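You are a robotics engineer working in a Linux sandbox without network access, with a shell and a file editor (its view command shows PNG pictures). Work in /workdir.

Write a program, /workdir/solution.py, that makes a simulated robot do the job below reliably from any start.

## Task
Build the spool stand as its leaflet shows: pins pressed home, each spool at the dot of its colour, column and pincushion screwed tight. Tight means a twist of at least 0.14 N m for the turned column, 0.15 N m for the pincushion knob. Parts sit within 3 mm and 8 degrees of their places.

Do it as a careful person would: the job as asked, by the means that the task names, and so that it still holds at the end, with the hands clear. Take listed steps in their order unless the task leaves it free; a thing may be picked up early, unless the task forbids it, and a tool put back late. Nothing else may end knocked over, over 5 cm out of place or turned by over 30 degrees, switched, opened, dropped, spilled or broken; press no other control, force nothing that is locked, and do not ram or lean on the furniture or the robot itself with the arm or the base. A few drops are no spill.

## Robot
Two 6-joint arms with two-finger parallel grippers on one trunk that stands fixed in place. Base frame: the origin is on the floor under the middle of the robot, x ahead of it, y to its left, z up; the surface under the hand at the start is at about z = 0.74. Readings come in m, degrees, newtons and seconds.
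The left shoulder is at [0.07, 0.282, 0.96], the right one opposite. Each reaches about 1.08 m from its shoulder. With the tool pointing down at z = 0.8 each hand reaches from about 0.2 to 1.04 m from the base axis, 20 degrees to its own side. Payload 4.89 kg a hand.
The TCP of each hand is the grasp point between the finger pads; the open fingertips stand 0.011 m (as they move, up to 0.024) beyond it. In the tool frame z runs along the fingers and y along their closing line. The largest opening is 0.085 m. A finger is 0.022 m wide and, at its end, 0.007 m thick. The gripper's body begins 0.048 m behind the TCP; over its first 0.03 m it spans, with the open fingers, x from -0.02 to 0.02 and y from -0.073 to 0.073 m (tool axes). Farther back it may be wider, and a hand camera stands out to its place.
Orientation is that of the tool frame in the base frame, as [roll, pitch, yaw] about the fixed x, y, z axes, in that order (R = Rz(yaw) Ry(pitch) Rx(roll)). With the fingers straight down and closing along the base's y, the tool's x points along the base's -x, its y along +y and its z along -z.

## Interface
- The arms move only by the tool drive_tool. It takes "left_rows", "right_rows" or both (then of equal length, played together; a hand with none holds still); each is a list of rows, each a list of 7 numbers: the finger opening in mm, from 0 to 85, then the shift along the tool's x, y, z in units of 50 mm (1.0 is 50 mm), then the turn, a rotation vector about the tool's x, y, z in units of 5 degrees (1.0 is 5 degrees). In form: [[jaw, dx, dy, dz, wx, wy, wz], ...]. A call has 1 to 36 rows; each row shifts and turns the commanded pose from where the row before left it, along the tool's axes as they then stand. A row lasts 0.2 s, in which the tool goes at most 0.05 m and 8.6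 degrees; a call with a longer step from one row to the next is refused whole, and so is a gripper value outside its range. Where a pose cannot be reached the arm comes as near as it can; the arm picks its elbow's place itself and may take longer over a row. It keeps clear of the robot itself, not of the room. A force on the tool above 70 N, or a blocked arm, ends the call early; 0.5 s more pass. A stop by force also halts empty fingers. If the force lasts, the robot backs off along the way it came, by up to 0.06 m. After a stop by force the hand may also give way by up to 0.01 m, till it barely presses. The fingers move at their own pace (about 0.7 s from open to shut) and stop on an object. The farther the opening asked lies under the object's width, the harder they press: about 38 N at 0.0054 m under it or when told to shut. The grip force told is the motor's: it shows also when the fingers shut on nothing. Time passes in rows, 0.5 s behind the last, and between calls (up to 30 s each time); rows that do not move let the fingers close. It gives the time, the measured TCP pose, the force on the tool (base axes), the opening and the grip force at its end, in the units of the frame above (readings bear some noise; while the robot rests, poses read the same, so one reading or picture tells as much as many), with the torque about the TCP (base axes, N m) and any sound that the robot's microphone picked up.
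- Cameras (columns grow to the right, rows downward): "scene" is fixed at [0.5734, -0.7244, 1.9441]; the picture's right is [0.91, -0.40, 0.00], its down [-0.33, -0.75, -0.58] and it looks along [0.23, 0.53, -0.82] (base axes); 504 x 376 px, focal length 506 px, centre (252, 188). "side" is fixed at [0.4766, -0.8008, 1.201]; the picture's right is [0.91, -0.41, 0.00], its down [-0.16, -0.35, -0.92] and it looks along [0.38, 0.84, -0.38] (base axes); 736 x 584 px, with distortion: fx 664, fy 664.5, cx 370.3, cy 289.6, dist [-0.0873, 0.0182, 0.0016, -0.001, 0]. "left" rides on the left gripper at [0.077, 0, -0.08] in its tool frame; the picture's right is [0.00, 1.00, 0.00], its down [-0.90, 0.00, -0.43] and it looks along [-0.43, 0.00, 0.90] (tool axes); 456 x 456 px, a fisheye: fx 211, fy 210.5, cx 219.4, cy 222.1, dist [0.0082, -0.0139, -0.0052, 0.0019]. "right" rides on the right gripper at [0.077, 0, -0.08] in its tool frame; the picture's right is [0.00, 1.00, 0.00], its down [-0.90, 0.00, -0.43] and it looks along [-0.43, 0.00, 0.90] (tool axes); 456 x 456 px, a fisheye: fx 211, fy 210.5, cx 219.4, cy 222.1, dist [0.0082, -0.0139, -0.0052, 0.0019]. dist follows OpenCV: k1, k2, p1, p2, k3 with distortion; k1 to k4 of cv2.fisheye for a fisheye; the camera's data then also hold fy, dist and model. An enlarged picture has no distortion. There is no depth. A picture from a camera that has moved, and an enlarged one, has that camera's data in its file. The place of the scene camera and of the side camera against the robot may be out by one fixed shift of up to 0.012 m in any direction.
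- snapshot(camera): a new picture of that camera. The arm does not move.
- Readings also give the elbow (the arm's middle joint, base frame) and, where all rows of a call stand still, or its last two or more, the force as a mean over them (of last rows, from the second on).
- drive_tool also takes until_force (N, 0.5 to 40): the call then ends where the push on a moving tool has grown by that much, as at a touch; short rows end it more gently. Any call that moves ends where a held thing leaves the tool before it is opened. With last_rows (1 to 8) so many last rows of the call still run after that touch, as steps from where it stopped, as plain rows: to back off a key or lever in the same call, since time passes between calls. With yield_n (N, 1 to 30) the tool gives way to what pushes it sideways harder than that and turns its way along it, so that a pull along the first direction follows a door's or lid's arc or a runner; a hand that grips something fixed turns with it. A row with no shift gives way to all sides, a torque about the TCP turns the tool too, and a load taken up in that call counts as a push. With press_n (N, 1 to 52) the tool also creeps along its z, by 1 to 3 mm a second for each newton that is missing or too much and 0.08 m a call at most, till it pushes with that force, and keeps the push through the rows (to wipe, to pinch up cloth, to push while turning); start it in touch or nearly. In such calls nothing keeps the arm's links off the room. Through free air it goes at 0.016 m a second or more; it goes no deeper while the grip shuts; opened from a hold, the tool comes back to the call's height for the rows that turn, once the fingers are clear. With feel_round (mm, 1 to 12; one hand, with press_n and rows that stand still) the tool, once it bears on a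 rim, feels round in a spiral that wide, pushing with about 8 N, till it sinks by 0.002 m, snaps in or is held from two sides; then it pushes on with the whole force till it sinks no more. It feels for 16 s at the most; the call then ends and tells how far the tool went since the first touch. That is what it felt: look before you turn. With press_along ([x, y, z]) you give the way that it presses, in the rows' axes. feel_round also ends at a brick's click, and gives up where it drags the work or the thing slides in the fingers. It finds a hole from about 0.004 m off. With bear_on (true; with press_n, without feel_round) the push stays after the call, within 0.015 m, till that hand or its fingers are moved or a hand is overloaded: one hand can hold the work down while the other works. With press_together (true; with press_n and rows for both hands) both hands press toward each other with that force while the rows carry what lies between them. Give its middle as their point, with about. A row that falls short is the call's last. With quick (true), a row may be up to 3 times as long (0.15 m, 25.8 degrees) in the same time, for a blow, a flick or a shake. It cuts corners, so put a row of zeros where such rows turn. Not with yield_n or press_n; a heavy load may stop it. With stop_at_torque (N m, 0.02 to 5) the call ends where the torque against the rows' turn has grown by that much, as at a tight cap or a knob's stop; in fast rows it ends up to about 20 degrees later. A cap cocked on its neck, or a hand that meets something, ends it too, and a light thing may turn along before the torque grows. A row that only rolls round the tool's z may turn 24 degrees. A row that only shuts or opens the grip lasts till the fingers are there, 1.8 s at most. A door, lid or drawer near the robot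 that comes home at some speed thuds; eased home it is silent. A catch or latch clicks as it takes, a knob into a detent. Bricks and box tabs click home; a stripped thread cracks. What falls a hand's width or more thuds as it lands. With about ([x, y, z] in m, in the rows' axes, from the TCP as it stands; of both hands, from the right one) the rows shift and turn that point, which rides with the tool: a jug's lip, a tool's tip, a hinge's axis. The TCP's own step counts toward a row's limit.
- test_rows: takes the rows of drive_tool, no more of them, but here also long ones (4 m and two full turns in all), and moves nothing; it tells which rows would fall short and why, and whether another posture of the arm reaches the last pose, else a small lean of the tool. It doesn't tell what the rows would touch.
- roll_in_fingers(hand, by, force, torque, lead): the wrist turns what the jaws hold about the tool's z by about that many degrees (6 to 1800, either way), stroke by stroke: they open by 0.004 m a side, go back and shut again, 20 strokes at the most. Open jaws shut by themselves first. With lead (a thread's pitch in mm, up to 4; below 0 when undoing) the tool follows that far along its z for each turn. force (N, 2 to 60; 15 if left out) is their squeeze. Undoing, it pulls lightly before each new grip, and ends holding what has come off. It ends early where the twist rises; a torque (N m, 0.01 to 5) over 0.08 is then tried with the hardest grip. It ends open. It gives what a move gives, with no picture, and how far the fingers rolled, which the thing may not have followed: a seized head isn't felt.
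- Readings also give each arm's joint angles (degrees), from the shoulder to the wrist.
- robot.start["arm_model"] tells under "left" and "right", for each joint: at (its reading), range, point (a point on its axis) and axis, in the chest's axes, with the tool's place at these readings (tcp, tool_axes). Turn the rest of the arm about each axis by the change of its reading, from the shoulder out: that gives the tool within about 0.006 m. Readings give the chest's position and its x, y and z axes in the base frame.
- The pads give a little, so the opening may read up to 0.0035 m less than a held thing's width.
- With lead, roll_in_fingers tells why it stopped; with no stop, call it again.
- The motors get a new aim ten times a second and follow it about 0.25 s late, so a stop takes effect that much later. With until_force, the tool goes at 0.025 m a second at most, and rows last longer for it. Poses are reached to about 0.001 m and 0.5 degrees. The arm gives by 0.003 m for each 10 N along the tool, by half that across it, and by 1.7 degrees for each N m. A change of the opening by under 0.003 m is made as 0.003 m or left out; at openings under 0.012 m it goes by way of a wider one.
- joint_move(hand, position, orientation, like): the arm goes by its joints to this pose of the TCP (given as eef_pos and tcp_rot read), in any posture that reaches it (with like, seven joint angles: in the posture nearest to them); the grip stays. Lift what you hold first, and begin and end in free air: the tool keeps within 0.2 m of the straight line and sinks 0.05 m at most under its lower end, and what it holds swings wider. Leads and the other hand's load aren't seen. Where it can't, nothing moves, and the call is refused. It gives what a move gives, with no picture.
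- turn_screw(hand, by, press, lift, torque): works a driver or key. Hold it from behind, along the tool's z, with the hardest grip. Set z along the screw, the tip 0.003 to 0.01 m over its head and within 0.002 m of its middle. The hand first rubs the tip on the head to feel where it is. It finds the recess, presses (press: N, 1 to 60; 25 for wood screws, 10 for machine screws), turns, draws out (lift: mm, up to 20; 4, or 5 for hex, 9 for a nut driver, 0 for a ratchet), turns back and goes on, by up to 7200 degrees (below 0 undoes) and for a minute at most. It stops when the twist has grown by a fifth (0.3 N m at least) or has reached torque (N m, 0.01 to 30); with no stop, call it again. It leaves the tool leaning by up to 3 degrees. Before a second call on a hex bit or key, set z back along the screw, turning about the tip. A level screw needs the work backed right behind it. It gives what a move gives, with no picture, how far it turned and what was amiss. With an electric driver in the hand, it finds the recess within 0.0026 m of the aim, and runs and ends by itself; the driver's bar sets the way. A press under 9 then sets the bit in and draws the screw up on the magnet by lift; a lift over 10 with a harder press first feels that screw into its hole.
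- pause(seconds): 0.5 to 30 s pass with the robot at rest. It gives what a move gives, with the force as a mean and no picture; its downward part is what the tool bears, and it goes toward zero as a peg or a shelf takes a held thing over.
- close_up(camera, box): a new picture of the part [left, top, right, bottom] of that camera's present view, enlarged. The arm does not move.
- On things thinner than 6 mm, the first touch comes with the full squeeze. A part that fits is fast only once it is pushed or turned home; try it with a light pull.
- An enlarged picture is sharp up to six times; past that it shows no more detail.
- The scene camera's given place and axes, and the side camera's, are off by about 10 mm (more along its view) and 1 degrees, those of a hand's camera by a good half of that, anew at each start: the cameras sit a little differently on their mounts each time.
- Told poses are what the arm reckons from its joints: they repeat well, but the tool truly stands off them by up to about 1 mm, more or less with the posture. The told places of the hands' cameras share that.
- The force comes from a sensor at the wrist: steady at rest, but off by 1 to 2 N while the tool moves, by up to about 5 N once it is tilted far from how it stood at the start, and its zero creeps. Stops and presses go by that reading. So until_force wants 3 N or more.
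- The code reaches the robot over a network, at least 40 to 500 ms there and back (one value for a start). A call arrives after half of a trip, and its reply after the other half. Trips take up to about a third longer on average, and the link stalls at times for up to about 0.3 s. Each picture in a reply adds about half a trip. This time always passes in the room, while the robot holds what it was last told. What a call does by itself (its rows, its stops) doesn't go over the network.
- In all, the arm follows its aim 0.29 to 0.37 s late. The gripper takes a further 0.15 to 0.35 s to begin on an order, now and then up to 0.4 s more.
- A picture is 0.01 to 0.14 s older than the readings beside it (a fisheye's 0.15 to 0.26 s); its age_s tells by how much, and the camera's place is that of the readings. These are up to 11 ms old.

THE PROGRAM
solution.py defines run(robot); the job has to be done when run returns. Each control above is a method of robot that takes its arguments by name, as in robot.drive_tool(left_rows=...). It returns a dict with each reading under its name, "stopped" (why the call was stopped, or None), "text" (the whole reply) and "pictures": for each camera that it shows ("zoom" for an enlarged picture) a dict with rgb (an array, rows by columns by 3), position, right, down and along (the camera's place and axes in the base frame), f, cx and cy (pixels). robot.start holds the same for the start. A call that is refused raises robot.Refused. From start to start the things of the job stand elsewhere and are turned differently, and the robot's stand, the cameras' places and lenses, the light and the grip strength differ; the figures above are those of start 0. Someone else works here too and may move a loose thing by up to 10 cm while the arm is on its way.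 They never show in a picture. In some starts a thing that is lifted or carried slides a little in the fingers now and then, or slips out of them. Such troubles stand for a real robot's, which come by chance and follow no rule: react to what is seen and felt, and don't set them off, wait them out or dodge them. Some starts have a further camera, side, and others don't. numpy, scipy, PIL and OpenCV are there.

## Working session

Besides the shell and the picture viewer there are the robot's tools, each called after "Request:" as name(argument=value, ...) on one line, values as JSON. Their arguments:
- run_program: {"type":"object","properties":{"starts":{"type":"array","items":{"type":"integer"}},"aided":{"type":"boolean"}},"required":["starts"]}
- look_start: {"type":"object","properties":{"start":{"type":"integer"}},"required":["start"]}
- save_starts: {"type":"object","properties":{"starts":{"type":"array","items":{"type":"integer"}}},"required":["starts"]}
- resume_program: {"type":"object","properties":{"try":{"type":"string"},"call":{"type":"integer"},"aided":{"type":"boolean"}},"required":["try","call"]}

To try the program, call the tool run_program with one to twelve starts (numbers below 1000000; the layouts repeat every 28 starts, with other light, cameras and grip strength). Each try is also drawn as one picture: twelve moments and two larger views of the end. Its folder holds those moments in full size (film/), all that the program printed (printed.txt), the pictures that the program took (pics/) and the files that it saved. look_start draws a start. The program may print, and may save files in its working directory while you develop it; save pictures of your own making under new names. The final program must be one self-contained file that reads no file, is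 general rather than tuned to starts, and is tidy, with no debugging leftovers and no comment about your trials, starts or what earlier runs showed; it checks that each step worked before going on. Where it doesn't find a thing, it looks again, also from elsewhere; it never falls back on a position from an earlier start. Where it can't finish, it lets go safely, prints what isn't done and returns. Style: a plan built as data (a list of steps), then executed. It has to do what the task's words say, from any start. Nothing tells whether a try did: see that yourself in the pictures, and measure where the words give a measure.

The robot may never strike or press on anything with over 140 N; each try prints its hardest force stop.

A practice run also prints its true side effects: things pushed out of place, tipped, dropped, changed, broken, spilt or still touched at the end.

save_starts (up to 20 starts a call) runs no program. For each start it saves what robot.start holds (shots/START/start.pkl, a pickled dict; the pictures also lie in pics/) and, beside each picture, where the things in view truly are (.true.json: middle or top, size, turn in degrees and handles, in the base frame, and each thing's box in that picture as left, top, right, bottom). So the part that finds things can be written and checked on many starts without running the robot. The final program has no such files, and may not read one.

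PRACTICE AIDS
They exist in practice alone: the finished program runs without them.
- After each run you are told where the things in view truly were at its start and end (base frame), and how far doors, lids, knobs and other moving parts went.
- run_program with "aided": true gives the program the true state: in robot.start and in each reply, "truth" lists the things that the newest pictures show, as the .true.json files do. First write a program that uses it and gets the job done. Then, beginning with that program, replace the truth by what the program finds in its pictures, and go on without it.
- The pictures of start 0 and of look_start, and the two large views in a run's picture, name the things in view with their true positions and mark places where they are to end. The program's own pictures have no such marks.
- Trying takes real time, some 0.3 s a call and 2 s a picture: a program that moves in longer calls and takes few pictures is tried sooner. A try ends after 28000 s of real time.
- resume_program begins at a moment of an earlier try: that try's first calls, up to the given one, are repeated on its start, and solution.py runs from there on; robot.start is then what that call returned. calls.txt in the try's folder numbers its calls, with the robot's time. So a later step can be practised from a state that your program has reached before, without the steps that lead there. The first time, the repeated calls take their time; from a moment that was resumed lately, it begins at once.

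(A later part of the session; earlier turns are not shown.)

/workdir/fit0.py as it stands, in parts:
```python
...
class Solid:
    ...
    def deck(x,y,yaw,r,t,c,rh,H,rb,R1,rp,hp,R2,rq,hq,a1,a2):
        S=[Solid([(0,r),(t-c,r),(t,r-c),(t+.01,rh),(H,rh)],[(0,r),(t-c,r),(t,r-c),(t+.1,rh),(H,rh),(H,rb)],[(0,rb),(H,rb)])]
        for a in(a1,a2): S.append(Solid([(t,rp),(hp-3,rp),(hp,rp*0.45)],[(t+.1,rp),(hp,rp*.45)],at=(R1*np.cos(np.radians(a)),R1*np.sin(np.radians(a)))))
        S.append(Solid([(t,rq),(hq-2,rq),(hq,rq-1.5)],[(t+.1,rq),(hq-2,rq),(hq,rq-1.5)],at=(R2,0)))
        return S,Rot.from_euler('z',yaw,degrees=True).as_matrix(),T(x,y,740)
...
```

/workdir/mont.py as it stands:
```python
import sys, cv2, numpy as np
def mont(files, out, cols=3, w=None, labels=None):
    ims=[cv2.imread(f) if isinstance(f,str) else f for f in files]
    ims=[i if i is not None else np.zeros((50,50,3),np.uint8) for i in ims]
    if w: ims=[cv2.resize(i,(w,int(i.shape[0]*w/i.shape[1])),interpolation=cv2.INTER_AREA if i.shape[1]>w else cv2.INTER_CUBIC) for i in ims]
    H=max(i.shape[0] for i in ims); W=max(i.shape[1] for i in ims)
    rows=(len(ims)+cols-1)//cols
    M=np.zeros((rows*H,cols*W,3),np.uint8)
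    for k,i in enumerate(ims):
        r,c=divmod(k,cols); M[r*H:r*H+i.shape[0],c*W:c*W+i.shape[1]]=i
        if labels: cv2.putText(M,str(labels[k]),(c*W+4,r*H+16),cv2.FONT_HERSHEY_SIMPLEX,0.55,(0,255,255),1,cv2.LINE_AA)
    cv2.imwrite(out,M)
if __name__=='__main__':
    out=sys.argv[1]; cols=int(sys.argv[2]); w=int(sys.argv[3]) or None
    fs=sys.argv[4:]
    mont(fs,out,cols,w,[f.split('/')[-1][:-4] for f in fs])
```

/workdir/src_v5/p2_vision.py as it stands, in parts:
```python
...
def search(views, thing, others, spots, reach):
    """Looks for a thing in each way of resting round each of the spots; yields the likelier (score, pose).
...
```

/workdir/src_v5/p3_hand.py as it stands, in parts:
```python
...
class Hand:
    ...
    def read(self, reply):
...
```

```bash
cd /workdir && sed -n 300,600p src/p5_job.py
```

```text
    def found(self, name):
        thing = self.bench.things[name]
        if thing.pose is None:
            raise Trouble(f"the {name} is nowhere to be seen")
        return thing

    def perform(self, step):
        """Does one step. A part that got lost and was seen nowhere else is felt for on its seat."""
        bench, thing = self.bench, self.bench.things[step.part]
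        if step.joint == "slide":
            return self.slide(self.found(step.part))
        host = self.found(step.host)
        if (thing.pose is None and thing.upset
                or self.found(step.part).loose and distance(thing.pose, bench.seat_of(step)) < 5 * MM):
            thing.put(bench.seat_of(step), host)
        for _ in range(6):
            move = self.relocate(thing, [step] + (resting_places(bench, thing) if thing.loose else []))
            if move.step.joint == step.joint:
                return self.check(move.hand, step)
        raise Trouble(f"no grasp brings the {thing.name} to its place")

    def slide(self, base):
        """Draws the base over the table, by its stud, to where both hands reach it."""
        bench = self.bench
        spot, blockers = base_place(bench)
        lane = base.pose[:3, 3], spot
        if np.array_equal(*lane):
            return
        for thing in blockers:
            if self.relocate(thing, resting_places(bench, thing, lane)).thing is not thing:
                raise Trouble(f"the {thing.name} is still in the way")
        move = plan_move(bench, base, [Step("base", "slide", None, frame(base.pose[:3, :3], spot))])
        if move is None:
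            raise Trouble("no grasp draws the base nearer")
        hand = move.hand
        self.take(move)
        try:
            hand.go(shift(*(spot - base.pose[:3, 3])[:2]) @ hand.aim, step=8 * MM)
        finally:
            if hand.load:
                self.release(hand, level(base.pose, TABLE), None)
        self.sight(hand, base)
        if np.linalg.norm(base.pose[:3, 3] - spot) > 10 * MM:
            raise Trouble("the base did not come along")

    def relocate(self, thing, steps):
        """Brings a thing to the first of the steps that can be reached, or else makes room for it; returns the move."""
        move = plan_move(self.bench, thing, steps) or thing.loose and room_for(self.bench, thing)
        if not move:
            raise Trouble(f"the {thing.name} cannot be taken and set down")
        hand, step = move.hand, move.step
        begun = step.joint in FAST_JOINTS and not thing.loose
        if not hand.load:
            self.take(move)
        if not begun:
            self.enter(move)
        try:
            if step.joint == "screw":
                self.screw(move)
            elif begun:
                self.press(hand)
        finally:
            if hand.load:
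                height = max(0.0, self.left_to_go(move)) if step.joint == "screw" else 0.0
                self.release(hand, raised(self.bench.seat_of(step), height), self.bench.things.get(step.host))
        return move

    def sight(self, hand, thing):
        """Measures a loose thing that lies under a hand."""
        view, before = hand.look(thing.middle, 1.15 * thing.shape.extent + 15 * MM), thing.pose
        score, pose = settle(view, view.covered([]), thing, before, 14 * MM, self.bench.others(thing))
        if score < (LIKELY if thing.upset else BLIND):
            thing.lose()
            raise Trouble(f"the {thing.name} is not where it was")
        thing.put(pose)
        if distance(pose, before) > 15 * MM or np.linalg.norm(rotation_between(before, pose)) > 20 * DEG:
            raise Trouble(f"the {thing.name} lies otherwise than it seemed to")

    def sight_load(self, hand):
        """Measures how a thing sits in the fingers: as it did before, or slid down and swung between the pads."""
        thing, closing = hand.load, hand.pose[:3, 1]
        across = unit(np.cross(closing, UP))
        pivot = frame(np.column_stack([across, closing, np.cross(across, closing)]), carry(hand.pose, hand.grasp.pinch))
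        view = hand.look(thing.middle, 1.1 * thing.shape.extent + 10 * MM)
        angles = np.arange(-24, 25) * 0.5 * DEG
        offsets = grid(np.arange(-8, 9) * 0.5, np.arange(-2, 3) * 0.6, np.arange(-20, 9) * 0.5) * MM
        odds = np.maximum(log_chances(angles, offsets, 0.8 * DEG, np.array([1, 1, 0.5]) * MM),
                          log_chances(angles, offsets, 6 * DEG, np.array([1.5, 1, 5]) * MM) - 4)
        motion = likeliest(view, bodies_of(thing.shape.solids, thing.pose), bulk_of(self.bench.others(thing)),
                           [pivot @ turn(y=angle) @ inverse(pivot) for angle in angles], offsets @ pivot[:3, :3].T, odds)
        thing.put(motion @ thing.pose, hand)
        self.bench.fit(view, thing, IN_FINGERS, 1 * MM, pivot=pivot)

    def sight_host(self, hand, host):
        """Measures what carries a part or is to take it, which may have been pushed a little."""
        if not self.bench.follow(hand.look(host.middle, 1.15 * host.shape.extent + 10 * MM), host):
            raise Trouble(f"the {host.name} is not where it was")

    def take(self, move):
        hand, thing, grasp = move.hand, move.thing, move.grasp
        thing.put(move.pose, thing.host)
        hand.opening = grasp.opening
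        self.bench.fly(hand, raised(thing.pose @ grasp.tool, HOVER))
        if thing.host:
            self.sight_host(hand, thing.host)
        else:
            self.sight(hand, thing)
        goal = thing.pose @ grasp.tool
        if distance(raised(goal, HOVER), hand.aim) > 1.5 * MM:
            hand.go(raised(goal, HOVER - 10 * MM))
        hand.tare()
        if hand.line(goal, step=5 * MM, until_force=5) and distance(hand.pose, goal) > 2.5 * MM:
            hand.go(raised(hand.aim, 30 * MM))
            raise Trouble(f"the fingers touched something beside the {thing.name}")
        hand.set_opening(0.0)
        if not max(grasp.width - 4.5 * MM, 0.6 * grasp.width) < hand.gap < grasp.width + 3.5 * MM:
            hand.set_opening(grasp.opening)
            thing.lose()
            raise Trouble(f"the fingers missed the {thing.name}")
        hand.load, hand.grasp = thing, grasp
        thing.put(thing.pose, hand)
        thing.seat = shift(y=-carry(thing.seat @ grasp.tool, grasp.pinch)[1]) @ thing.seat

    def tool_for(self, move, height):
        """The tool's pose that holds the thing this high above its seat."""
        return raised(self.bench.seat_of(move.step) @ inverse(move.thing.seat), height)

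    def left_to_go(self, move):
        return move.thing.pose[2, 3] - self.bench.seat_of(move.step)[2, 3]

    def enter(self, move):
        """Carries the thing over its seat and puts it in; where it stays on a rim, all is measured anew."""
        hand, thing, step = move.hand, move.thing, move.step
        hand.go(raised(hand.aim, 30 * MM), step=15 * MM)
        self.bench.fly(hand, self.tool_for(move, step.lead_in + 35 * MM))
        for next_hover in (55 * MM, 25 * MM, 45 * MM, 35 * MM):
            self.sight_load(hand)
            if step.host:
                self.sight_host(hand, self.bench.things[step.host])
            if self.lower(move) and (step.joint != "press" or self.press(hand)):
                return
            early = self.left_to_go(move) - step.lead_in
            if self.caught(hand):
                return
            if 0.7 * MM < early < 10 * MM:
                sight = thing.pose[:3, 3] - (hand.pose @ hand.mount)[:3, 3]
                thing.put(shift(*sight * early / -sight[2]) @ thing.pose, hand)
            hand.go(raised(hand.aim, step.lead_in + next_hover - self.left_to_go(move)), step=8 * MM)
        raise Trouble(f"the {thing.name} does not go in")

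    def lower(self, move):
        """Lowers the thing as far as it goes under a light push; returns whether it has found its way."""
        hand, step = move.hand, move.step
        hand.go(self.tool_for(move, step.lead_in + 20 * MM), step=15 * MM)
        hand.tare()
        hand.line(self.tool_for(move, -6 * MM), step=3 * MM, until_force=4)
        if self.left_to_go(move) > step.lead_in + 10 * MM:
            return False
        if step.host is None or self.left_to_go(move) < 2 * MM:
            return True
        for radius in (0, 1, 2, 3):
            if radius:
                hand.stir(radius * MM)
            hand.press(7, rest=min(6 + math.ceil(self.left_to_go(move) / (3 * MM)), 30))
            if self.left_to_go(move) < step.entry:
                return True
        return False

    @staticmethod
    def caught(hand):
        """Tries with a light pull whether the thing is fast in its host after all."""
        hand.ease()
        down = hand.aim
        hand.go(raised(down, 5 * MM), rest=5, free=False)
        if hand.force[2] > -1.3:
            return False
        hand.go(down, free=False)
        return True

    @staticmethod
    def press(hand):
        """Pushes the thing down; returns whether it was heard to go home."""
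        for force in (16, 21):
            hand.press(force)
            if "snap" in hand.heard or "click" in hand.heard:
                return True
        return False

    def screw(self, move):
        """Turns the thing clockwise, stroke by stroke and bearing down, and at last in small steps till it is tight."""
        hand = move.hand
        snug, turned, twists = False, 0.0, [0.0, 0.0]
        hand.press(10)
        while sorted(twists)[-2] < move.step.twist and sum(twist >= TIGHT for twist in twists) < 7:
            if turned > 12 * 2 * math.pi:
                raise Trouble(f"the {move.thing.name} does not get tight")
            if hand.roll < -115 * DEG:
                self.regrip(move)
            angles = np.arange(1, 3) * 1.5 * DEG if snug else np.arange(8 * DEG, hand.roll + 160 * DEG, 8 * DEG)
            axis = shift(*self.bench.seat_of(move.step)[:3, 3])
            poses = [hand.aim] * 2 + [axis @ turn(z=-angle) @ inverse(axis) @ hand.aim for angle in angles]
            turned += max(angles[-1], 30 * DEG)
            if snug:
                hand.press(8, poses, rest=4)
                twists.append(hand.torque[2])
                snug = max(twists[-2:]) > 0.06 or max(twists) >= TIGHT
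            else:
                snug = bool(hand.press(10, poses, rest=0, stop_at_torque=0.08))
                twists = [0.0, 0.07]

    def regrip(self, move):
        """Lets go of a thing on its thread, rolls the wrist back and takes hold again."""
        hand, thing, tool = move.hand, move.thing, move.grasp.tool
        hand.ease()
        height = self.left_to_go(move)
        hand.set_opening(move.grasp.opening)
        self.sight_host(hand, self.bench.things[move.step.host])
        pose = shift(*self.bench.seat_of(move.step)[:3, 3] + height * UP)
        pose = pose @ turn(z=heading(hand.pose[:, 0]) - heading(tool[:, 0]))
        back = 160 * DEG - hand.roll
        hand.drive([pose @ turn(z=angle) @ tool for angle in np.linspace(0, back, math.ceil(back / (22 * DEG)) + 1)])
        hand.tare()
        hand.set_opening(0.0)
        thing.put(pose @ turn(z=back), hand)

    def release(self, hand, pose, host):
        thing = hand.load
        hand.ease()
        thing.put(pose, host)
        hand.load = None
        hand.set_opening(hand.grasp.release_for(thing.shape))
        hand.go(raised(hand.aim, HOVER), step=15 * MM)

    def check(self, hand, step):
        """Looks, if need be twice, whether the part sits on its seat."""
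        bench = self.bench
        thing, host = bench.things[step.part], bench.things[step.host]
        for rise in (0, 30 * MM):
            if rise:
                hand.go(raised(hand.aim, rise))
            self.sight_host(hand, host)
            seat = bench.seat_of(step)
            thing.put(seat, host)
            seen = bench.fit(hand.look(thing.middle, 1.1 * thing.shape.extent + 10 * MM), thing, ON_SEAT, 4 * MM)
            turned = abs(wrapped(heading(thing.pose[:, 0]) - heading(seat[:, 0]))) * thing.shape.keyed
            if seen and distance(thing.pose, seat) < 3 * MM and turned < 3.5 * DEG:
                thing.put(level(thing.pose, seat[2, 3]) if thing.shape.keyed else seat, host)
                thing.fast = step.joint in FAST_JOINTS
                return
        if not seen:
            thing.lose()
        raise Trouble(f"the {thing.name} is not on its seat")

    def attempt(self, step, fresh):
        for _ in range(ATTEMPTS):
            try:
                if not fresh:
                    self.prepare()
                self.perform(step)
                return True
            except SETBACKS as trouble:
                print(f"{step.part}: {trouble}")
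                fresh = False
        return False

    def withdraw(self):
        for action in [self.empty_hands] + [lambda hand=hand: self.bench.park(hand) for hand in self.bench.hands]:
            try:
                action()
            except SETBACKS as trouble:
                print(trouble)


def run(robot):
    builder = Builder(robot)
    for number, step in enumerate(PLAN):
        if not builder.attempt(step, fresh=number > 0):
            print("Not done:", ", ".join(rest.part for rest in PLAN[number:]))
            break
    else:
        print("The spool stand is built.")
    builder.withdraw()
```

```bash
cd /workdir && W=190 ./lg 017_start525 570 616; cat lg; ls runs/017_start525 | grep -E "v05[6-9]|v06[01]"
```

```text
[570 1244s] fit deck share 0.83 moved [-0.8 -0.1 -0.2] turned [0. 0. 0.3] at [737.8 -3.7 891.9] truth-est [ 0.2 -0.3 0.1] yaw -79.0 est -168.8
[572 1250s] l n3 [737.6 -4.1 930.3] roll 160.3 F [-0.3 0.2 1.2] Tz 0.0 gap 62.2 
[573 1252s] l n1 [737.9 -3.8 930.3] roll 160.4 F [1. 1.5 1.2] Tz -0.01 gap 47.7 
[574 1262s] l n36 {press_n: 11.24, stop_at_torque: 0.08} [738.6 -3.7 927.1] roll -111.9 F [-0.4 1.4 10.2] Tz 0.03 gap 47.7 
[575 1264s] l n6 {press_n: 11.24, stop_at_torque: 0.08} [738.6 -3.8 926.6] roll -159.5 F [-1.9 3.6 11.7] Tz 0.03 gap 47.7 
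[576 1265s] l n3 [738.4 -3.9 926.7] roll -159.5 F [1.4 2.8 3.4] Tz 0.03 gap 47.7 
[577 1266s] l n3 [738.5 -4. 926.8] roll -159.6 F [-0.2 3.1 1.6] Tz 0.03 gap 47.7 
[577 1266s] left -6.4
[578 1268s] l n1 [738.1 -4.6 926.7] roll -159.5 F [0.2 0.9 1. ] Tz 0.0 gap 62.5 
[579 1268s] fit deck share 0.85 moved [ 0. -0.1 -0.1] turned [0. 0. 0.1] at [737.9 -3.8 891.8] truth-est [ 0.1 -0.2 0.2] yaw -79.0 est -168.7
[581 1274s] l n3 [737.2 -4.1 926.1] roll 159.7 F [-0.5 -0. 0.8] Tz -0.02 gap 62.5 
[582 1276s] l n1 [737.7 -3.7 926.2] roll 159.7 F [1. 1.5 0.9] Tz 0.0 gap 47.4 
[583 1287s] l n36 {press_n: 10.8, stop_at_torque: 0.08} [738.3 -4. 924.1] roll -112.2 F [-1.5 1.2 10. ] Tz 0.03 gap 47.4 
[584 1288s] l n5 {press_n: 10.8, stop_at_torque: 0.08} [738.2 -3.7 923.8] roll -151.9 F [-2.6 1.6 12.2] Tz 0.03 gap 47.4 
[585 1290s] l n3 [738.2 -3.8 923.8] roll -151.9 F [-1.9 2.7 3.5] Tz -0.01 gap 47.4 
[586 1291s] l n3 [738.2 -3.7 923.8] roll -151.9 F [-0.8 1. 1.5] Tz 0.0 gap 47.4 
[586 1291s] left -8.8
[587 1293s] l n1 [738.3 -3.8 923.9] roll -152.4 F [-0.4 0.3 1.2] Tz 0.0 gap 62.2 
[588 1293s] fit deck share 0.80 moved [-0.1 -0.3 -0. ] turned [ 0. 0. -0.1] at [737.8 -4.1 891.8] truth-est [ 0.2 -0.9 0.2] yaw -79.0 est -168.8
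[590 1299s] l n3 [737.8 -5.2 924.4] roll 159.8 F [-0.1 0.2 1. ] Tz 0.0 gap 62.2 
[591 1301s] l n1 [738.4 -4.5 924.8] roll 159.9 F [1.8 1.3 1. ] Tz -0.02 gap 47.4 
[592 1310s] l n36 {press_n: 11.04, stop_at_torque: 0.08} [738.9 -3.4 922.9] roll -112.3 F [-1.1 1. 11.8] Tz 0.02 gap 47.4 
[593 1312s] l n5 {press_n: 11.04, stop_at_torque: 0.08} [738.9 -3.7 922.7] roll -152.0 F [ 0.6 1.9 11.4] Tz 0.02 gap 47.4 
[594 1314s] l n3 [738.9 -3.8 922.7] roll -152.5 F [0.6 2.6 3.4] Tz 0.02 gap 47.4 
[595 1315s] l n3 [739. -3.7 922.7] roll -152.5 F [0.1 1.5 1.9] Tz 0.02 gap 47.4 
[595 1315s] left -10.9
[596 1316s] l n1 [738.9 -3.8 922.7] roll -152.5 F [-0.3 1. 1.1] Tz 0.0 gap 62.2 
[597 1316s] fit deck share 0.80 moved [-0.3 -0.1 0.1] turned [0. 0. 0.1] at [737.5 -4.2 891.9] truth-est [ 0.5 -0.8 0.1] yaw -79.0 est -168.7
[599 1323s] l n3 [736.6 -4.6 921.6] roll 160.2 F [0.1 0.9 1.6] Tz -0.01 gap 62.2 
[600 1325s] l n1 [737.2 -4.1 921.9] roll 160.3 F [1.2 2. 1.2] Tz -0.01 gap 47.7 
[601 1330s] l n36 {press_n: 11.62, stop_at_torque: 0.08} [738.8 -4. 920.9] roll 34.1 F [-0.3 1.6 1.3] Tz -0.08 gap 47.7 STOP19 torque
[602 1333s] l n8 {press_n: 9.62} [738.8 -4. 920.8] roll 31.7 F [-2. 1.7 9.3] Tz 0.07 gap 47.7 
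[603 1335s] l n8 {press_n: 9.62} [738.9 -4.1 920.8] roll 28.5 F [-2.4 1.1 10. ] Tz 0.11 gap 47.7 
[604 1337s] l n8 {press_n: 9.62} [738.9 -4.1 920.8] roll 25.8 F [-1.9 1.5 9.8] Tz 0.13 gap 47.7 
[605 1340s] l n8 {press_n: 9.62} [738.9 -4.1 920.8] roll 22.6 F [-2. 1.3 10. ] Tz 0.14 gap 47.7 
[606 1342s] l n8 {press_n: 9.62} [739. -4.2 920.8] roll 19.7 F [-1.8 1.6 9.2] Tz 0.17 gap 47.7 
[607 1344s] l n8 {press_n: 9.62} [739. -4.2 920.7] roll 16.9 F [-1.8 1.8 9.6] Tz 0.18 gap 47.7 
[608 1347s] l n8 {press_n: 9.62} [739.2 -4.3 920.4] roll 13.6 F [-2.1 1.2 9.8] Tz 0.2 gap 47.7 
[608 1347s] left -12.4
[608 1347s] release knob at [737.5 -4.2 904.8]
[609 1348s] l n3 [739.1 -4.3 920.4] roll 13.6 F [-0.9 0.6 3.5] Tz 0.03 gap 47.7 
[610 1350s] l n1 [739.4 -4.2 919.3] roll 13.1 F [-0.1 1. 1.8] Tz 0.02 gap 62.2 
[612 1352s] fit deck share 0.55 moved [ 0.5 -0.7 0.1] turned [0. 0. 8.] at [738.1 -4.9 892. ] truth-est [-0.1 -0.1 0. ] yaw -25.0 est -160.7
[613 1352s] fit knob share 0.93 moved [0.6 0.5 0.4] turned [-0.1 -0. 0. ] at [738.7 -4.4 924. ] truth-est [-0.7 -0.6 0. ]
[613 1352s] STEP bobbin 1
[613 1352s] take bobbin 1 right slant 15 for rest [770.7 -33. 886.9]
[616 1365s] settle bobbin 1 score 0.57 moved [-2.9 2.5 -0.2] at [ 820. -137.4 745.6] truth-est [ 0. -0.6 0.4]
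#!/bin/bash
# lg RUN [from] [to] : compact log
sed -E "s/ +\{'left_mean force.*'right_mean force': \[[^]]*\]\}//; s/stopped in row ([0-9]+) \((left|right) hand\):/STOP\1/; s/the force on the tool changed by as much.*/force/; s/the torque grew.*/torque/; s/ gf [0-9.]+//; s/'//g; s/  +/ /g" runs/$1/log.txt | awk -F'[][ ]' -v a=${2:-0} -v b=${3:-99999} '$2>=a && $2<=b' | cut -c1-${W:-230}
v0560_fit_deck.jpg
v0570_fit_deck.jpg
v0579_fit_deck.jpg
v0588_fit_deck.jpg
v0597_fit_deck.jpg
v0612_fit_deck.jpg
v0613_fit_knob.jpg
v0616_set_bobbin1.jpg
```

```bash
cd /workdir && W=190 ./lg 017_start529 520 556
```

```text
[521 1150s] r n3 [735.6 -7.1 926.2] roll -159.7 F [0.5 1.1 0.8] Tz 0.01 gap 62.0 
[522 1152s] r n1 [735.6 -7.2 926.4] roll -159.7 F [0.5 1. 0.9] Tz 0.01 gap 47.5 
[523 1165s] r n36 {press_n: 10.83, stop_at_torque: 0.08} [736.6 -7.5 924.2] roll 112.3 F [-1.2 0.6 12. ] Tz 0.05 gap 47.5 
[524 1166s] r n5 {press_n: 10.83, stop_at_torque: 0.08} [736.2 -7.3 924. ] roll 152.1 F [-1.1 0.5 10. ] Tz 0.05 gap 47.5 
[525 1168s] r n3 [736.2 -7.3 924. ] roll 152.2 F [-0. 0.9 3.3] Tz 0.05 gap 47.5 
[526 1169s] r n3 [736.2 -7.3 924. ] roll 152.2 F [0.1 1. 3.2] Tz 0.03 gap 47.5 
[527 1170s] r n3 [736.2 -7.3 924. ] roll 152.2 F [0.2 1.1 0.9] Tz 0.05 gap 47.5 
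[527 1170s] left -8.2
[528 1171s] r n1 [736.3 -7.4 925.1] roll 152.2 F [0.1 1.2 0.1] Tz 0.02 gap 62.4 
[529 1171s] fit deck share 0.83 moved [0.3 0. 0. ] turned [ 0. 0. -0.1] at [736.4 -7.2 891.9] truth-est [0.6 0.2 0.1] yaw 139.0 est 49.0
[531 1177s] r n3 [735.8 -7.9 924.2] roll -160.2 F [0.4 1.2 0.7] Tz 0.03 gap 62.0 
[532 1179s] r n1 [735.9 -7.3 924.7] roll -160.2 F [-0.2 3. 1.1] Tz 0.02 gap 47.5 
[533 1192s] r n36 {press_n: 10.73, stop_at_torque: 0.08} [737.2 -7.6 921.2] roll 112.2 F [-4.6 -0.8 10.1] Tz 0.05 gap 47.5 
[534 1194s] r n6 {press_n: 10.73, stop_at_torque: 0.08} [736.6 -7.5 920.5] roll 159.8 F [-2.9 3.1 9.5] Tz 0.07 gap 47.5 
[535 1195s] r n3 [736.5 -7.6 920.5] roll 160.1 F [-1. 2.6 4.5] Tz 0.05 gap 47.5 
[536 1196s] r n3 [736.5 -7.7 920.5] roll 160.2 F [-0.7 3.5 1.6] Tz 0.05 gap 47.5 
[536 1196s] left -12.4
[537 1198s] r n1 [736.5 -7.7 920.5] roll 160.2 F [-0. 1.8 1. ] Tz 0.03 gap 62.4 
[538 1198s] fit deck share 0.80 moved [0.3 0.1 0. ] turned [ 0. 0. -0.2] at [736.7 -7.1 891.9] truth-est [0.3 0.1 0.1] yaw 139.0 est 48.7
[540 1204s] r n3 [737.3 -7.2 919.9] roll -160.1 F [-0.1 0.8 1.1] Tz 0.03 gap 62.4 
[541 1206s] r n1 [737.3 -6.9 920.1] roll -160.1 F [0.1 1.3 0.9] Tz 0.04 gap 47.2 
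[542 1210s] r n36 {press_n: 11.06, stop_at_torque: 0.08} [736.8 -7.3 918.9] roll -24.8 F [0.2 1.2 0.8] Tz -0.05 gap 47.2 STOP21 torque
[543 1212s] r n8 {press_n: 9.06} [736.8 -7.3 918.9] roll -22.3 F [-0.8 0.4 8.9] Tz 0.1 gap 47.2 
[544 1215s] r n8 {press_n: 9.06} [736.9 -7.3 918.8] roll -19.1 F [-0.9 0.1 8.9] Tz 0.12 gap 47.2 
[545 1217s] r n8 {press_n: 9.06} [736.8 -7.3 918.8] roll -16.1 F [-0.4 0.5 9. ] Tz 0.15 gap 47.2 
[546 1219s] r n8 {press_n: 9.06} [736.9 -7.2 918.8] roll -13.4 F [-0.9 0.3 9.1] Tz 0.16 gap 47.2 
[547 1222s] r n8 {press_n: 9.06} [737. -7.1 918.6] roll -10.2 F [-0.8 0. 8.7] Tz 0.25 gap 47.2 
[548 1224s] r n8 {press_n: 9.06} [736.9 -7.1 918.6] roll -7.6 F [-0.3 0.2 8.8] Tz 0.28 gap 47.2 
[548 1224s] left -13.9
[548 1224s] release knob at [736.7 -7.1 904.8]
[549 1225s] r n3 [736.9 -7.1 918.6] roll -7.4 F [0.5 0.7 3.4] Tz 0.24 gap 47.2 
[550 1226s] r n3 [736.9 -7.1 918.6] roll -7.3 F [0.7 0.8 1.2] Tz 0.19 gap 47.2 
[551 1228s] r n1 [737.3 -7.2 918.9] roll -6.9 F [0.2 0.9 0.8] Tz 0.04 gap 62.0 
[553 1230s] fit deck share 0.51 moved [ 0.5 -0.1 0.1] turned [ 0. 0. -1.3] at [737.2 -7.1 892. ] truth-est [0.8 0.1 0. ] yaw 165.0 est 47.4
[554 1230s] fit knob share 0.90 moved [0. 0.4 0.3] turned [-1.4 0.9 -0. ] at [737.2 -6.8 923.9] truth-est [ 0.8 -0.2 0.1]
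[554 1230s] STEP bobbin 1
[554 1230s] take bobbin 1 right slant -15 for rest [695.2 2.2 886.9]
[556 1236s] settle bobbin 1 score 0.58 moved [0.3 1. 0. ] at [ 989.6 -403.1 745.6] truth-est [ 0.4 -0.9 0.4]
```

```bash
cd /workdir && cat mk.py; python mk.py 2 600 017_start525:597,612:deck 017_start529:538,553:deck; ls runs/017_start525 | head -20; sed -n 595,615p runs/017_start525/calls.txt | cut -c1-250
```

```text
import sys, glob, cv2
from mont import mont
# mk.py cols size run:call[:name] ...
cols,size=int(sys.argv[1]),int(sys.argv[2]); ims=[]
for a in sys.argv[3:]:
    run,calls=a.split(':')[:2]; name=(a.split(':')+[''])[2]
    d=glob.glob(f'runs/*{run}')[-1] if not run.isdigit() else sorted(glob.glob(f'runs/*_start{run}'))[-1]
    for c in calls.split(','):
        for f in sorted(glob.glob(f'{d}/v{int(c):04d}_*{name}*.jpg'))[-1:]:
            im=cv2.imread(f); k=size/max(im.shape[:2]); im=cv2.resize(im,None,fx=k,fy=k,interpolation=cv2.INTER_AREA)
            cv2.putText(im,f'{run} {f.split("/")[-1][1:-4]}',(4,16),0,.5,(255,255,255),1); ims.append(im)
mont(ims,'tmp/m.jpg',cols)
calls.txt
film
film.png
log.txt
p0008.pkl
p0016.pkl
p0019.pkl
p0021.pkl
p0023.pkl
p0025.pkl
p0027.pkl
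p0029.pkl
p0032.pkl
p0034.pkl
p0036.pkl
p0038.pkl
p0040.pkl
p0042.pkl
p0050.pkl
p0058.pkl
595 1315.0 s drive_tool
596 1316.3 s drive_tool
597 1316.5 s close_up
598 1321.4 s drive_tool
599 1322.8 s drive_tool
600 1324.9 s drive_tool
601 1330.3 s drive_tool
602 1332.6 s drive_tool
603 1335.0 s drive_tool
604 1337.3 s drive_tool
605 1339.7 s drive_tool
606 1342.0 s drive_tool
607 1344.4 s drive_tool
608 1346.8 s drive_tool
609 1348.1 s drive_tool
610 1349.5 s drive_tool
611 1351.6 s drive_tool
612 1351.8 s close_up
613 1352.5 s close_up
614 1359.5 s drive_tool
615 1365.3 s drive_tool
```

View /workdir/tmp/m.jpg

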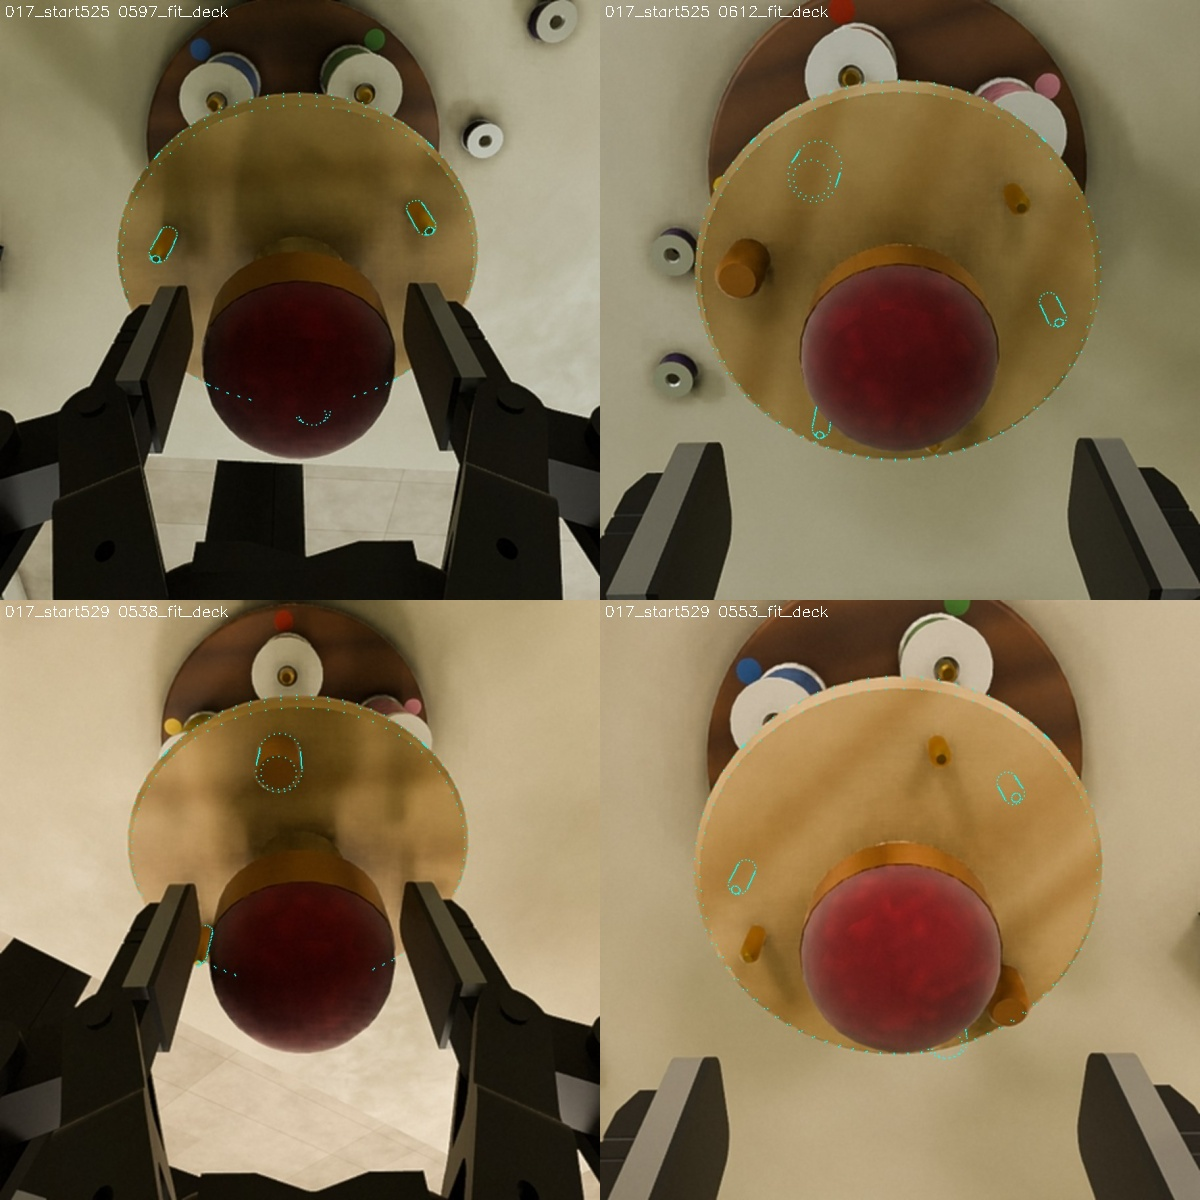

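```bash
cd /workdir && cat > t_left.py <<'EOF'
import glob,re,sys
for d in sorted(glob.glob('runs/01[37]_start*')+glob.glob('runs/01[012]_start*')):
    try: L=open(d+'/log.txt').read().split('\n')
    except: continue
    cur=None; out={}
    yaws=[]
    for l in L:
        m=re.search(r'STEP (.*)',l)
        if m: cur=m.group(1)
        m=re.search(r'\] left (-?[\d.]+)',l)
        if m and cur in('knob','column'): out.setdefault(cur,[]).append(float(m.group(1)))
        m=re.search(r'fit deck.* yaw (-?[\d.]+) est',l)
        if m and cur in('knob',): yaws.append(float(m.group(1)))
    print(d[5:], 'knob', out.get('knob',[])[-9:], 'dyaw', (yaws[-1]-yaws[0]) if yaws else None, 'col', out.get('column',[])[-1:])
EOF
python t_left.py
```

```text
010_start20 knob [] dyaw None col []
010_start4 knob [] dyaw None col []
010_start8 knob [] dyaw None col []
011_start200 knob [] dyaw None col []
011_start201 knob [] dyaw None col []
011_start202 knob [] dyaw None col []
011_start203 knob [] dyaw None col []
011_start204 knob [] dyaw None col []
011_start205 knob [] dyaw None col []
011_start206 knob [] dyaw None col []
011_start207 knob [] dyaw None col []
011_start208 knob [] dyaw None col []
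011_start209 knob [] dyaw None col []
011_start210 knob [] dyaw None col []
011_start211 knob [] dyaw None col []
012_start300 knob [] dyaw -5.0 col []
012_start301 knob [] dyaw -4.0 col []
012_start302 knob [] dyaw 0.0 col []
012_start303 knob [] dyaw -1.0 col []
012_start304 knob [] dyaw -5.0 col []
012_start305 knob [] dyaw -2.0 col []
012_start306 knob [] dyaw 0.0 col []
012_start307 knob [] dyaw -7.0 col []
012_start308 knob [] dyaw -4.0 col []
012_start309 knob [] dyaw None col []
012_start310 knob [] dyaw -1.0 col []
012_start311 knob [] dyaw None col []
013_start400 knob [] dyaw -4.0 col []
013_start401 knob [] dyaw 0.0 col []
013_start402 knob [] dyaw -2.0 col []
013_start403 knob [] dyaw -1.0 col []
013_start404 knob [] dyaw None col []
013_start405 knob [] dyaw None col []
013_start406 knob [] dyaw -1.0 col []
013_start407 knob [] dyaw -5.0 col []
013_start408 knob [] dyaw None col []
013_start409 knob [] dyaw -2.0 col []
013_start410 knob [] dyaw -8.0 col []
013_start411 knob [] dyaw -5.0 col []
017_start508 knob [] dyaw None col []
017_start509 knob [] dyaw -1.0 col []
017_start510 knob [] dyaw -1.0 col []
017_start511 knob [] dyaw -2.0 col []
017_start524 knob [] dyaw -3.0 col []
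017_start525 knob [] dyaw 55.0 col []
017_start526 knob [] dyaw None col []
017_start527 knob [] dyaw None col []
017_start528 knob [] dyaw 0.0 col []
017_start529 knob [] dyaw 26.0 col []
017_start530 knob [] dyaw -3.0 col []
017_start531 knob [] dyaw -4.0 col []
```

```bash
cd /workdir && grep -m3 "left -" runs/017_start525/log.txt | cat -A | cut -c1-100; sed -i 's/r.\\\] left (-?\[\\d.\]+)./r"\\] +left +(-?[\\d.]+)"/' t_left.py; grep left t_left.py; python t_left.py | grep -v "knob \[\] dyaw None col \[\]"
```

```text
[70 198s]       left -0.7$
[95 260s]       left -0.5$
[110 301s]       left -1.1$
        m=re.search(r"\] +left +(-?[\d.]+)",l)
010_start20 knob [] dyaw None col [1.4]
010_start4 knob [] dyaw None col [5.1]
010_start8 knob [] dyaw None col [2.7]
011_start200 knob [5.5, 4.5, 3.4, 2.3, 1.3, 0.0, -1.1, -1.8, -0.9] dyaw None col [0.3]
011_start202 knob [] dyaw None col [-2.8]
011_start203 knob [] dyaw None col [-5.0]
011_start204 knob [10.1, 10.0, 9.9, 9.9, 10.0, 10.0, 9.5, 9.3, 10.1] dyaw None col [-1.2]
011_start205 knob [10.1, 10.4, 9.7, 9.1, 10.2, 9.9, 9.9, 8.7, 10.5] dyaw None col [-3.3]
011_start206 knob [] dyaw None col [-1.0]
011_start207 knob [] dyaw None col [-0.4]
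011_start208 knob [12.6, 10.4, 10.5, 10.1, 10.1, 9.4, 9.3, 10.1, 3.5] dyaw None col [-0.3]
011_start209 knob [10.0, 10.3, 9.9, 9.7, 10.8, 10.1, 10.1, 10.9, 10.2] dyaw None col [-0.1]
011_start210 knob [] dyaw None col [0.3]
011_start211 knob [5.8, 0.4] dyaw None col [-3.5]
012_start300 knob [7.1, 6.6, 5.3, 4.3, 2.9, 1.7, 0.3, -1.7, -5.4] dyaw -5.0 col [-1.0]
012_start301 knob [6.8, 6.3, 4.0, 2.9, 1.4, -0.4, -2.8, -5.1, -6.3] dyaw -4.0 col [-1.1]
012_start302 knob [7.0, 6.4, 5.0, 3.4, 1.4, -0.3, -1.5, -2.8, -3.8] dyaw 0.0 col [-2.6]
012_start303 knob [6.8, 6.5, 5.1, 4.0, 2.3, -0.0, -1.1, -3.0, -4.1] dyaw -1.0 col [-1.5]
012_start304 knob [7.1, 6.5, 5.0, 3.7, 1.9, 0.5, -1.0, -2.6, -3.1] dyaw -5.0 col [-1.7]
012_start305 knob [6.7, 6.4, 5.4, 3.9, 2.6, 1.3, -0.1, -1.3, -2.0] dyaw -2.0 col [-1.3]
012_start306 knob [6.8, 6.4, 5.6, 4.4, 2.9, 2.0, 0.8, -0.8, -1.6] dyaw 0.0 col [-0.3]
012_start307 knob [7.0, 6.7, 5.3, 4.0, 2.8, 1.2, -0.6, -2.2, -3.5] dyaw -7.0 col [-1.0]
012_start308 knob [7.1, 6.6, 5.5, 4.2, 3.3, 2.6, 1.3, 0.2, -0.7] dyaw -4.0 col [-0.5]
012_start310 knob [6.6, 6.2, 4.4, 2.9, 0.7, -1.9, -4.1, -5.9, -6.7] dyaw -1.0 col [-1.5]
012_start311 knob [] dyaw None col [-2.5]
013_start400 knob [6.8, 6.6, 5.4, 4.0, 2.6, 1.4, -0.6, -2.6, -3.6] dyaw -4.0 col [-2.5]
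013_start401 knob [] dyaw 0.0 col [-0.3]
013_start402 knob [7.0, 6.6, 5.5, 4.4, 3.2, 2.0, 0.7, -0.5, -1.4] dyaw -2.0 col [-0.7]
013_start403 knob [6.8, 6.2, 4.4, 2.6, 1.0, -0.3, -3.2, -4.6, -5.5] dyaw -1.0 col [-1.5]
013_start404 knob [] dyaw None col [-0.4]
013_start405 knob [] dyaw None col [-0.7]
013_start406 knob [6.9, 6.6, 5.7, 4.6, 3.4, 2.4, 1.2, 0.2, -0.6] dyaw -1.0 col [-0.1]
013_start407 knob [6.8, 6.4, 5.0, 3.5, 1.6, 0.3, -2.0, -4.1, -4.6] dyaw -5.0 col [-1.8]
013_start408 knob [] dyaw None col [-0.2]
013_start409 knob [7.0, 6.1, 4.5, 2.8, 0.7, -1.4, -2.8, -4.0, -5.0] dyaw -2.0 col [-0.3]
013_start410 knob [7.2, 6.8, 5.2, 3.6, 2.1, 0.8, -0.6, -2.3, -3.2] dyaw -8.0 col [0.0]
013_start411 knob [6.2, 5.7, 4.5, 3.3, 2.1, 1.0, 0.0, -1.3, -1.6] dyaw -5.0 col [-1.1]
017_start508 knob [] dyaw None col [-0.8]
017_start509 knob [7.0, 6.5, 5.2, 3.8, 2.5, 0.9, -0.9, -2.1, -2.7] dyaw -1.0 col [-1.2]
017_start510 knob [6.8, 6.2, 4.2, 2.0, 0.5, -0.6, -2.8, -4.5, -5.0] dyaw -1.0 col [-0.6]
017_start511 knob [6.8, 6.5, 5.3, 4.2, 2.7, 1.1, -0.3, -1.7, -2.1] dyaw -2.0 col [-0.5]
017_start524 knob [7.2, 6.3, 4.9, 3.5, 1.8, 0.3, -1.2, -2.5, -3.4] dyaw -3.0 col [-0.3]
017_start525 knob [6.7, 5.9, 0.7, -0.8, -2.9, -6.4, -8.8, -10.9, -12.4] dyaw 55.0 col [-6.0]
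017_start526 knob [] dyaw None col [-0.7]
017_start527 knob [] dyaw None col [-2.8]
017_start528 knob [7.1, 6.3, 5.3, 4.1, 3.0, 1.6, 0.5, -1.0, -1.5] dyaw 0.0 col [-0.8]
017_start529 knob [6.7, 6.0, 4.3, 1.6, -2.4, -5.8, -8.2, -12.4, -13.9] dyaw 26.0 col [-7.2]
017_start530 knob [7.2, 6.7, 5.6, 4.5, 3.4, 2.3, 1.1, -0.6, -1.3] dyaw -3.0 col [-1.1]
017_start531 knob [6.9, 6.2, 5.0, 3.9, 2.8, 1.2, -0.1, -1.6, -2.1] dyaw -4.0 col [-0.4]
```

```bash
cd /workdir && grep -n -E "DROP|drop|Trouble|missed|STEP|PREPARE" runs/017_start508/log.txt | tail -30 | cut -c1-200; cat runs/017_start508/printed.txt | tail -12 | cut -c1-200
```

```text
2:[0 0s] PREPARE
35:[58 154s] STEP base
36:[58 154s] STEP column
109:[128 367s] STEP pin 1
135:[151 426s] STEP pin 2
158:[172 474s] STEP pin 3
181:[193 522s] STEP pin 4
188:[199 539s] INJECTED DROP pin 4
193:[202 544s] PREPARE
217:[224 584s] STEP pin 4
239:[244 627s] STEP pin 5
246:[250 644s] INJECTED DROP pin 5
250:[253 651s] PREPARE
282:[308 745s] STEP pin 5
289:[314 764s] TROUBLE the fingers missed the pin 5
290:[314 764s] PREPARE
315:[364 842s] STEP pin 5
323:[371 864s] TROUBLE the fingers missed the pin 5
324:[371 864s] PREPARE
349:[422 945s] STEP pin 5
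357:[429 968s] TROUBLE the fingers missed the pin 5
358:[429 968s] PREPARE
383:[481 1060s] STEP pin 5
391:[488 1080s] TROUBLE the fingers missed the pin 5
392:[488 1080s] PREPARE
417:[538 1155s] STEP pin 5
424:[544 1176s] TROUBLE the fingers missed the pin 5
425:[544 1176s] PREPARE
455:[598 1272s] STEP pin 5
462:[604 1291s] TROUBLE the fingers missed the pin 5
pin 4: the pin 4 slipped out of the fingers
pin 5: the pin 5 slipped out of the fingers
pin 5: the fingers missed the pin 5
pin 5: the fingers missed the pin 5
pin 5: the fingers missed the pin 5
pin 5: the fingers missed the pin 5
pin 5: the fingers missed the pin 5
pin 5: the fingers missed the pin 5
Not done: pin 5, red spool, yellow spool, green spool, blue spool, pink spool, deck, knob, bobbin 1, bobbin 2, thimble
```

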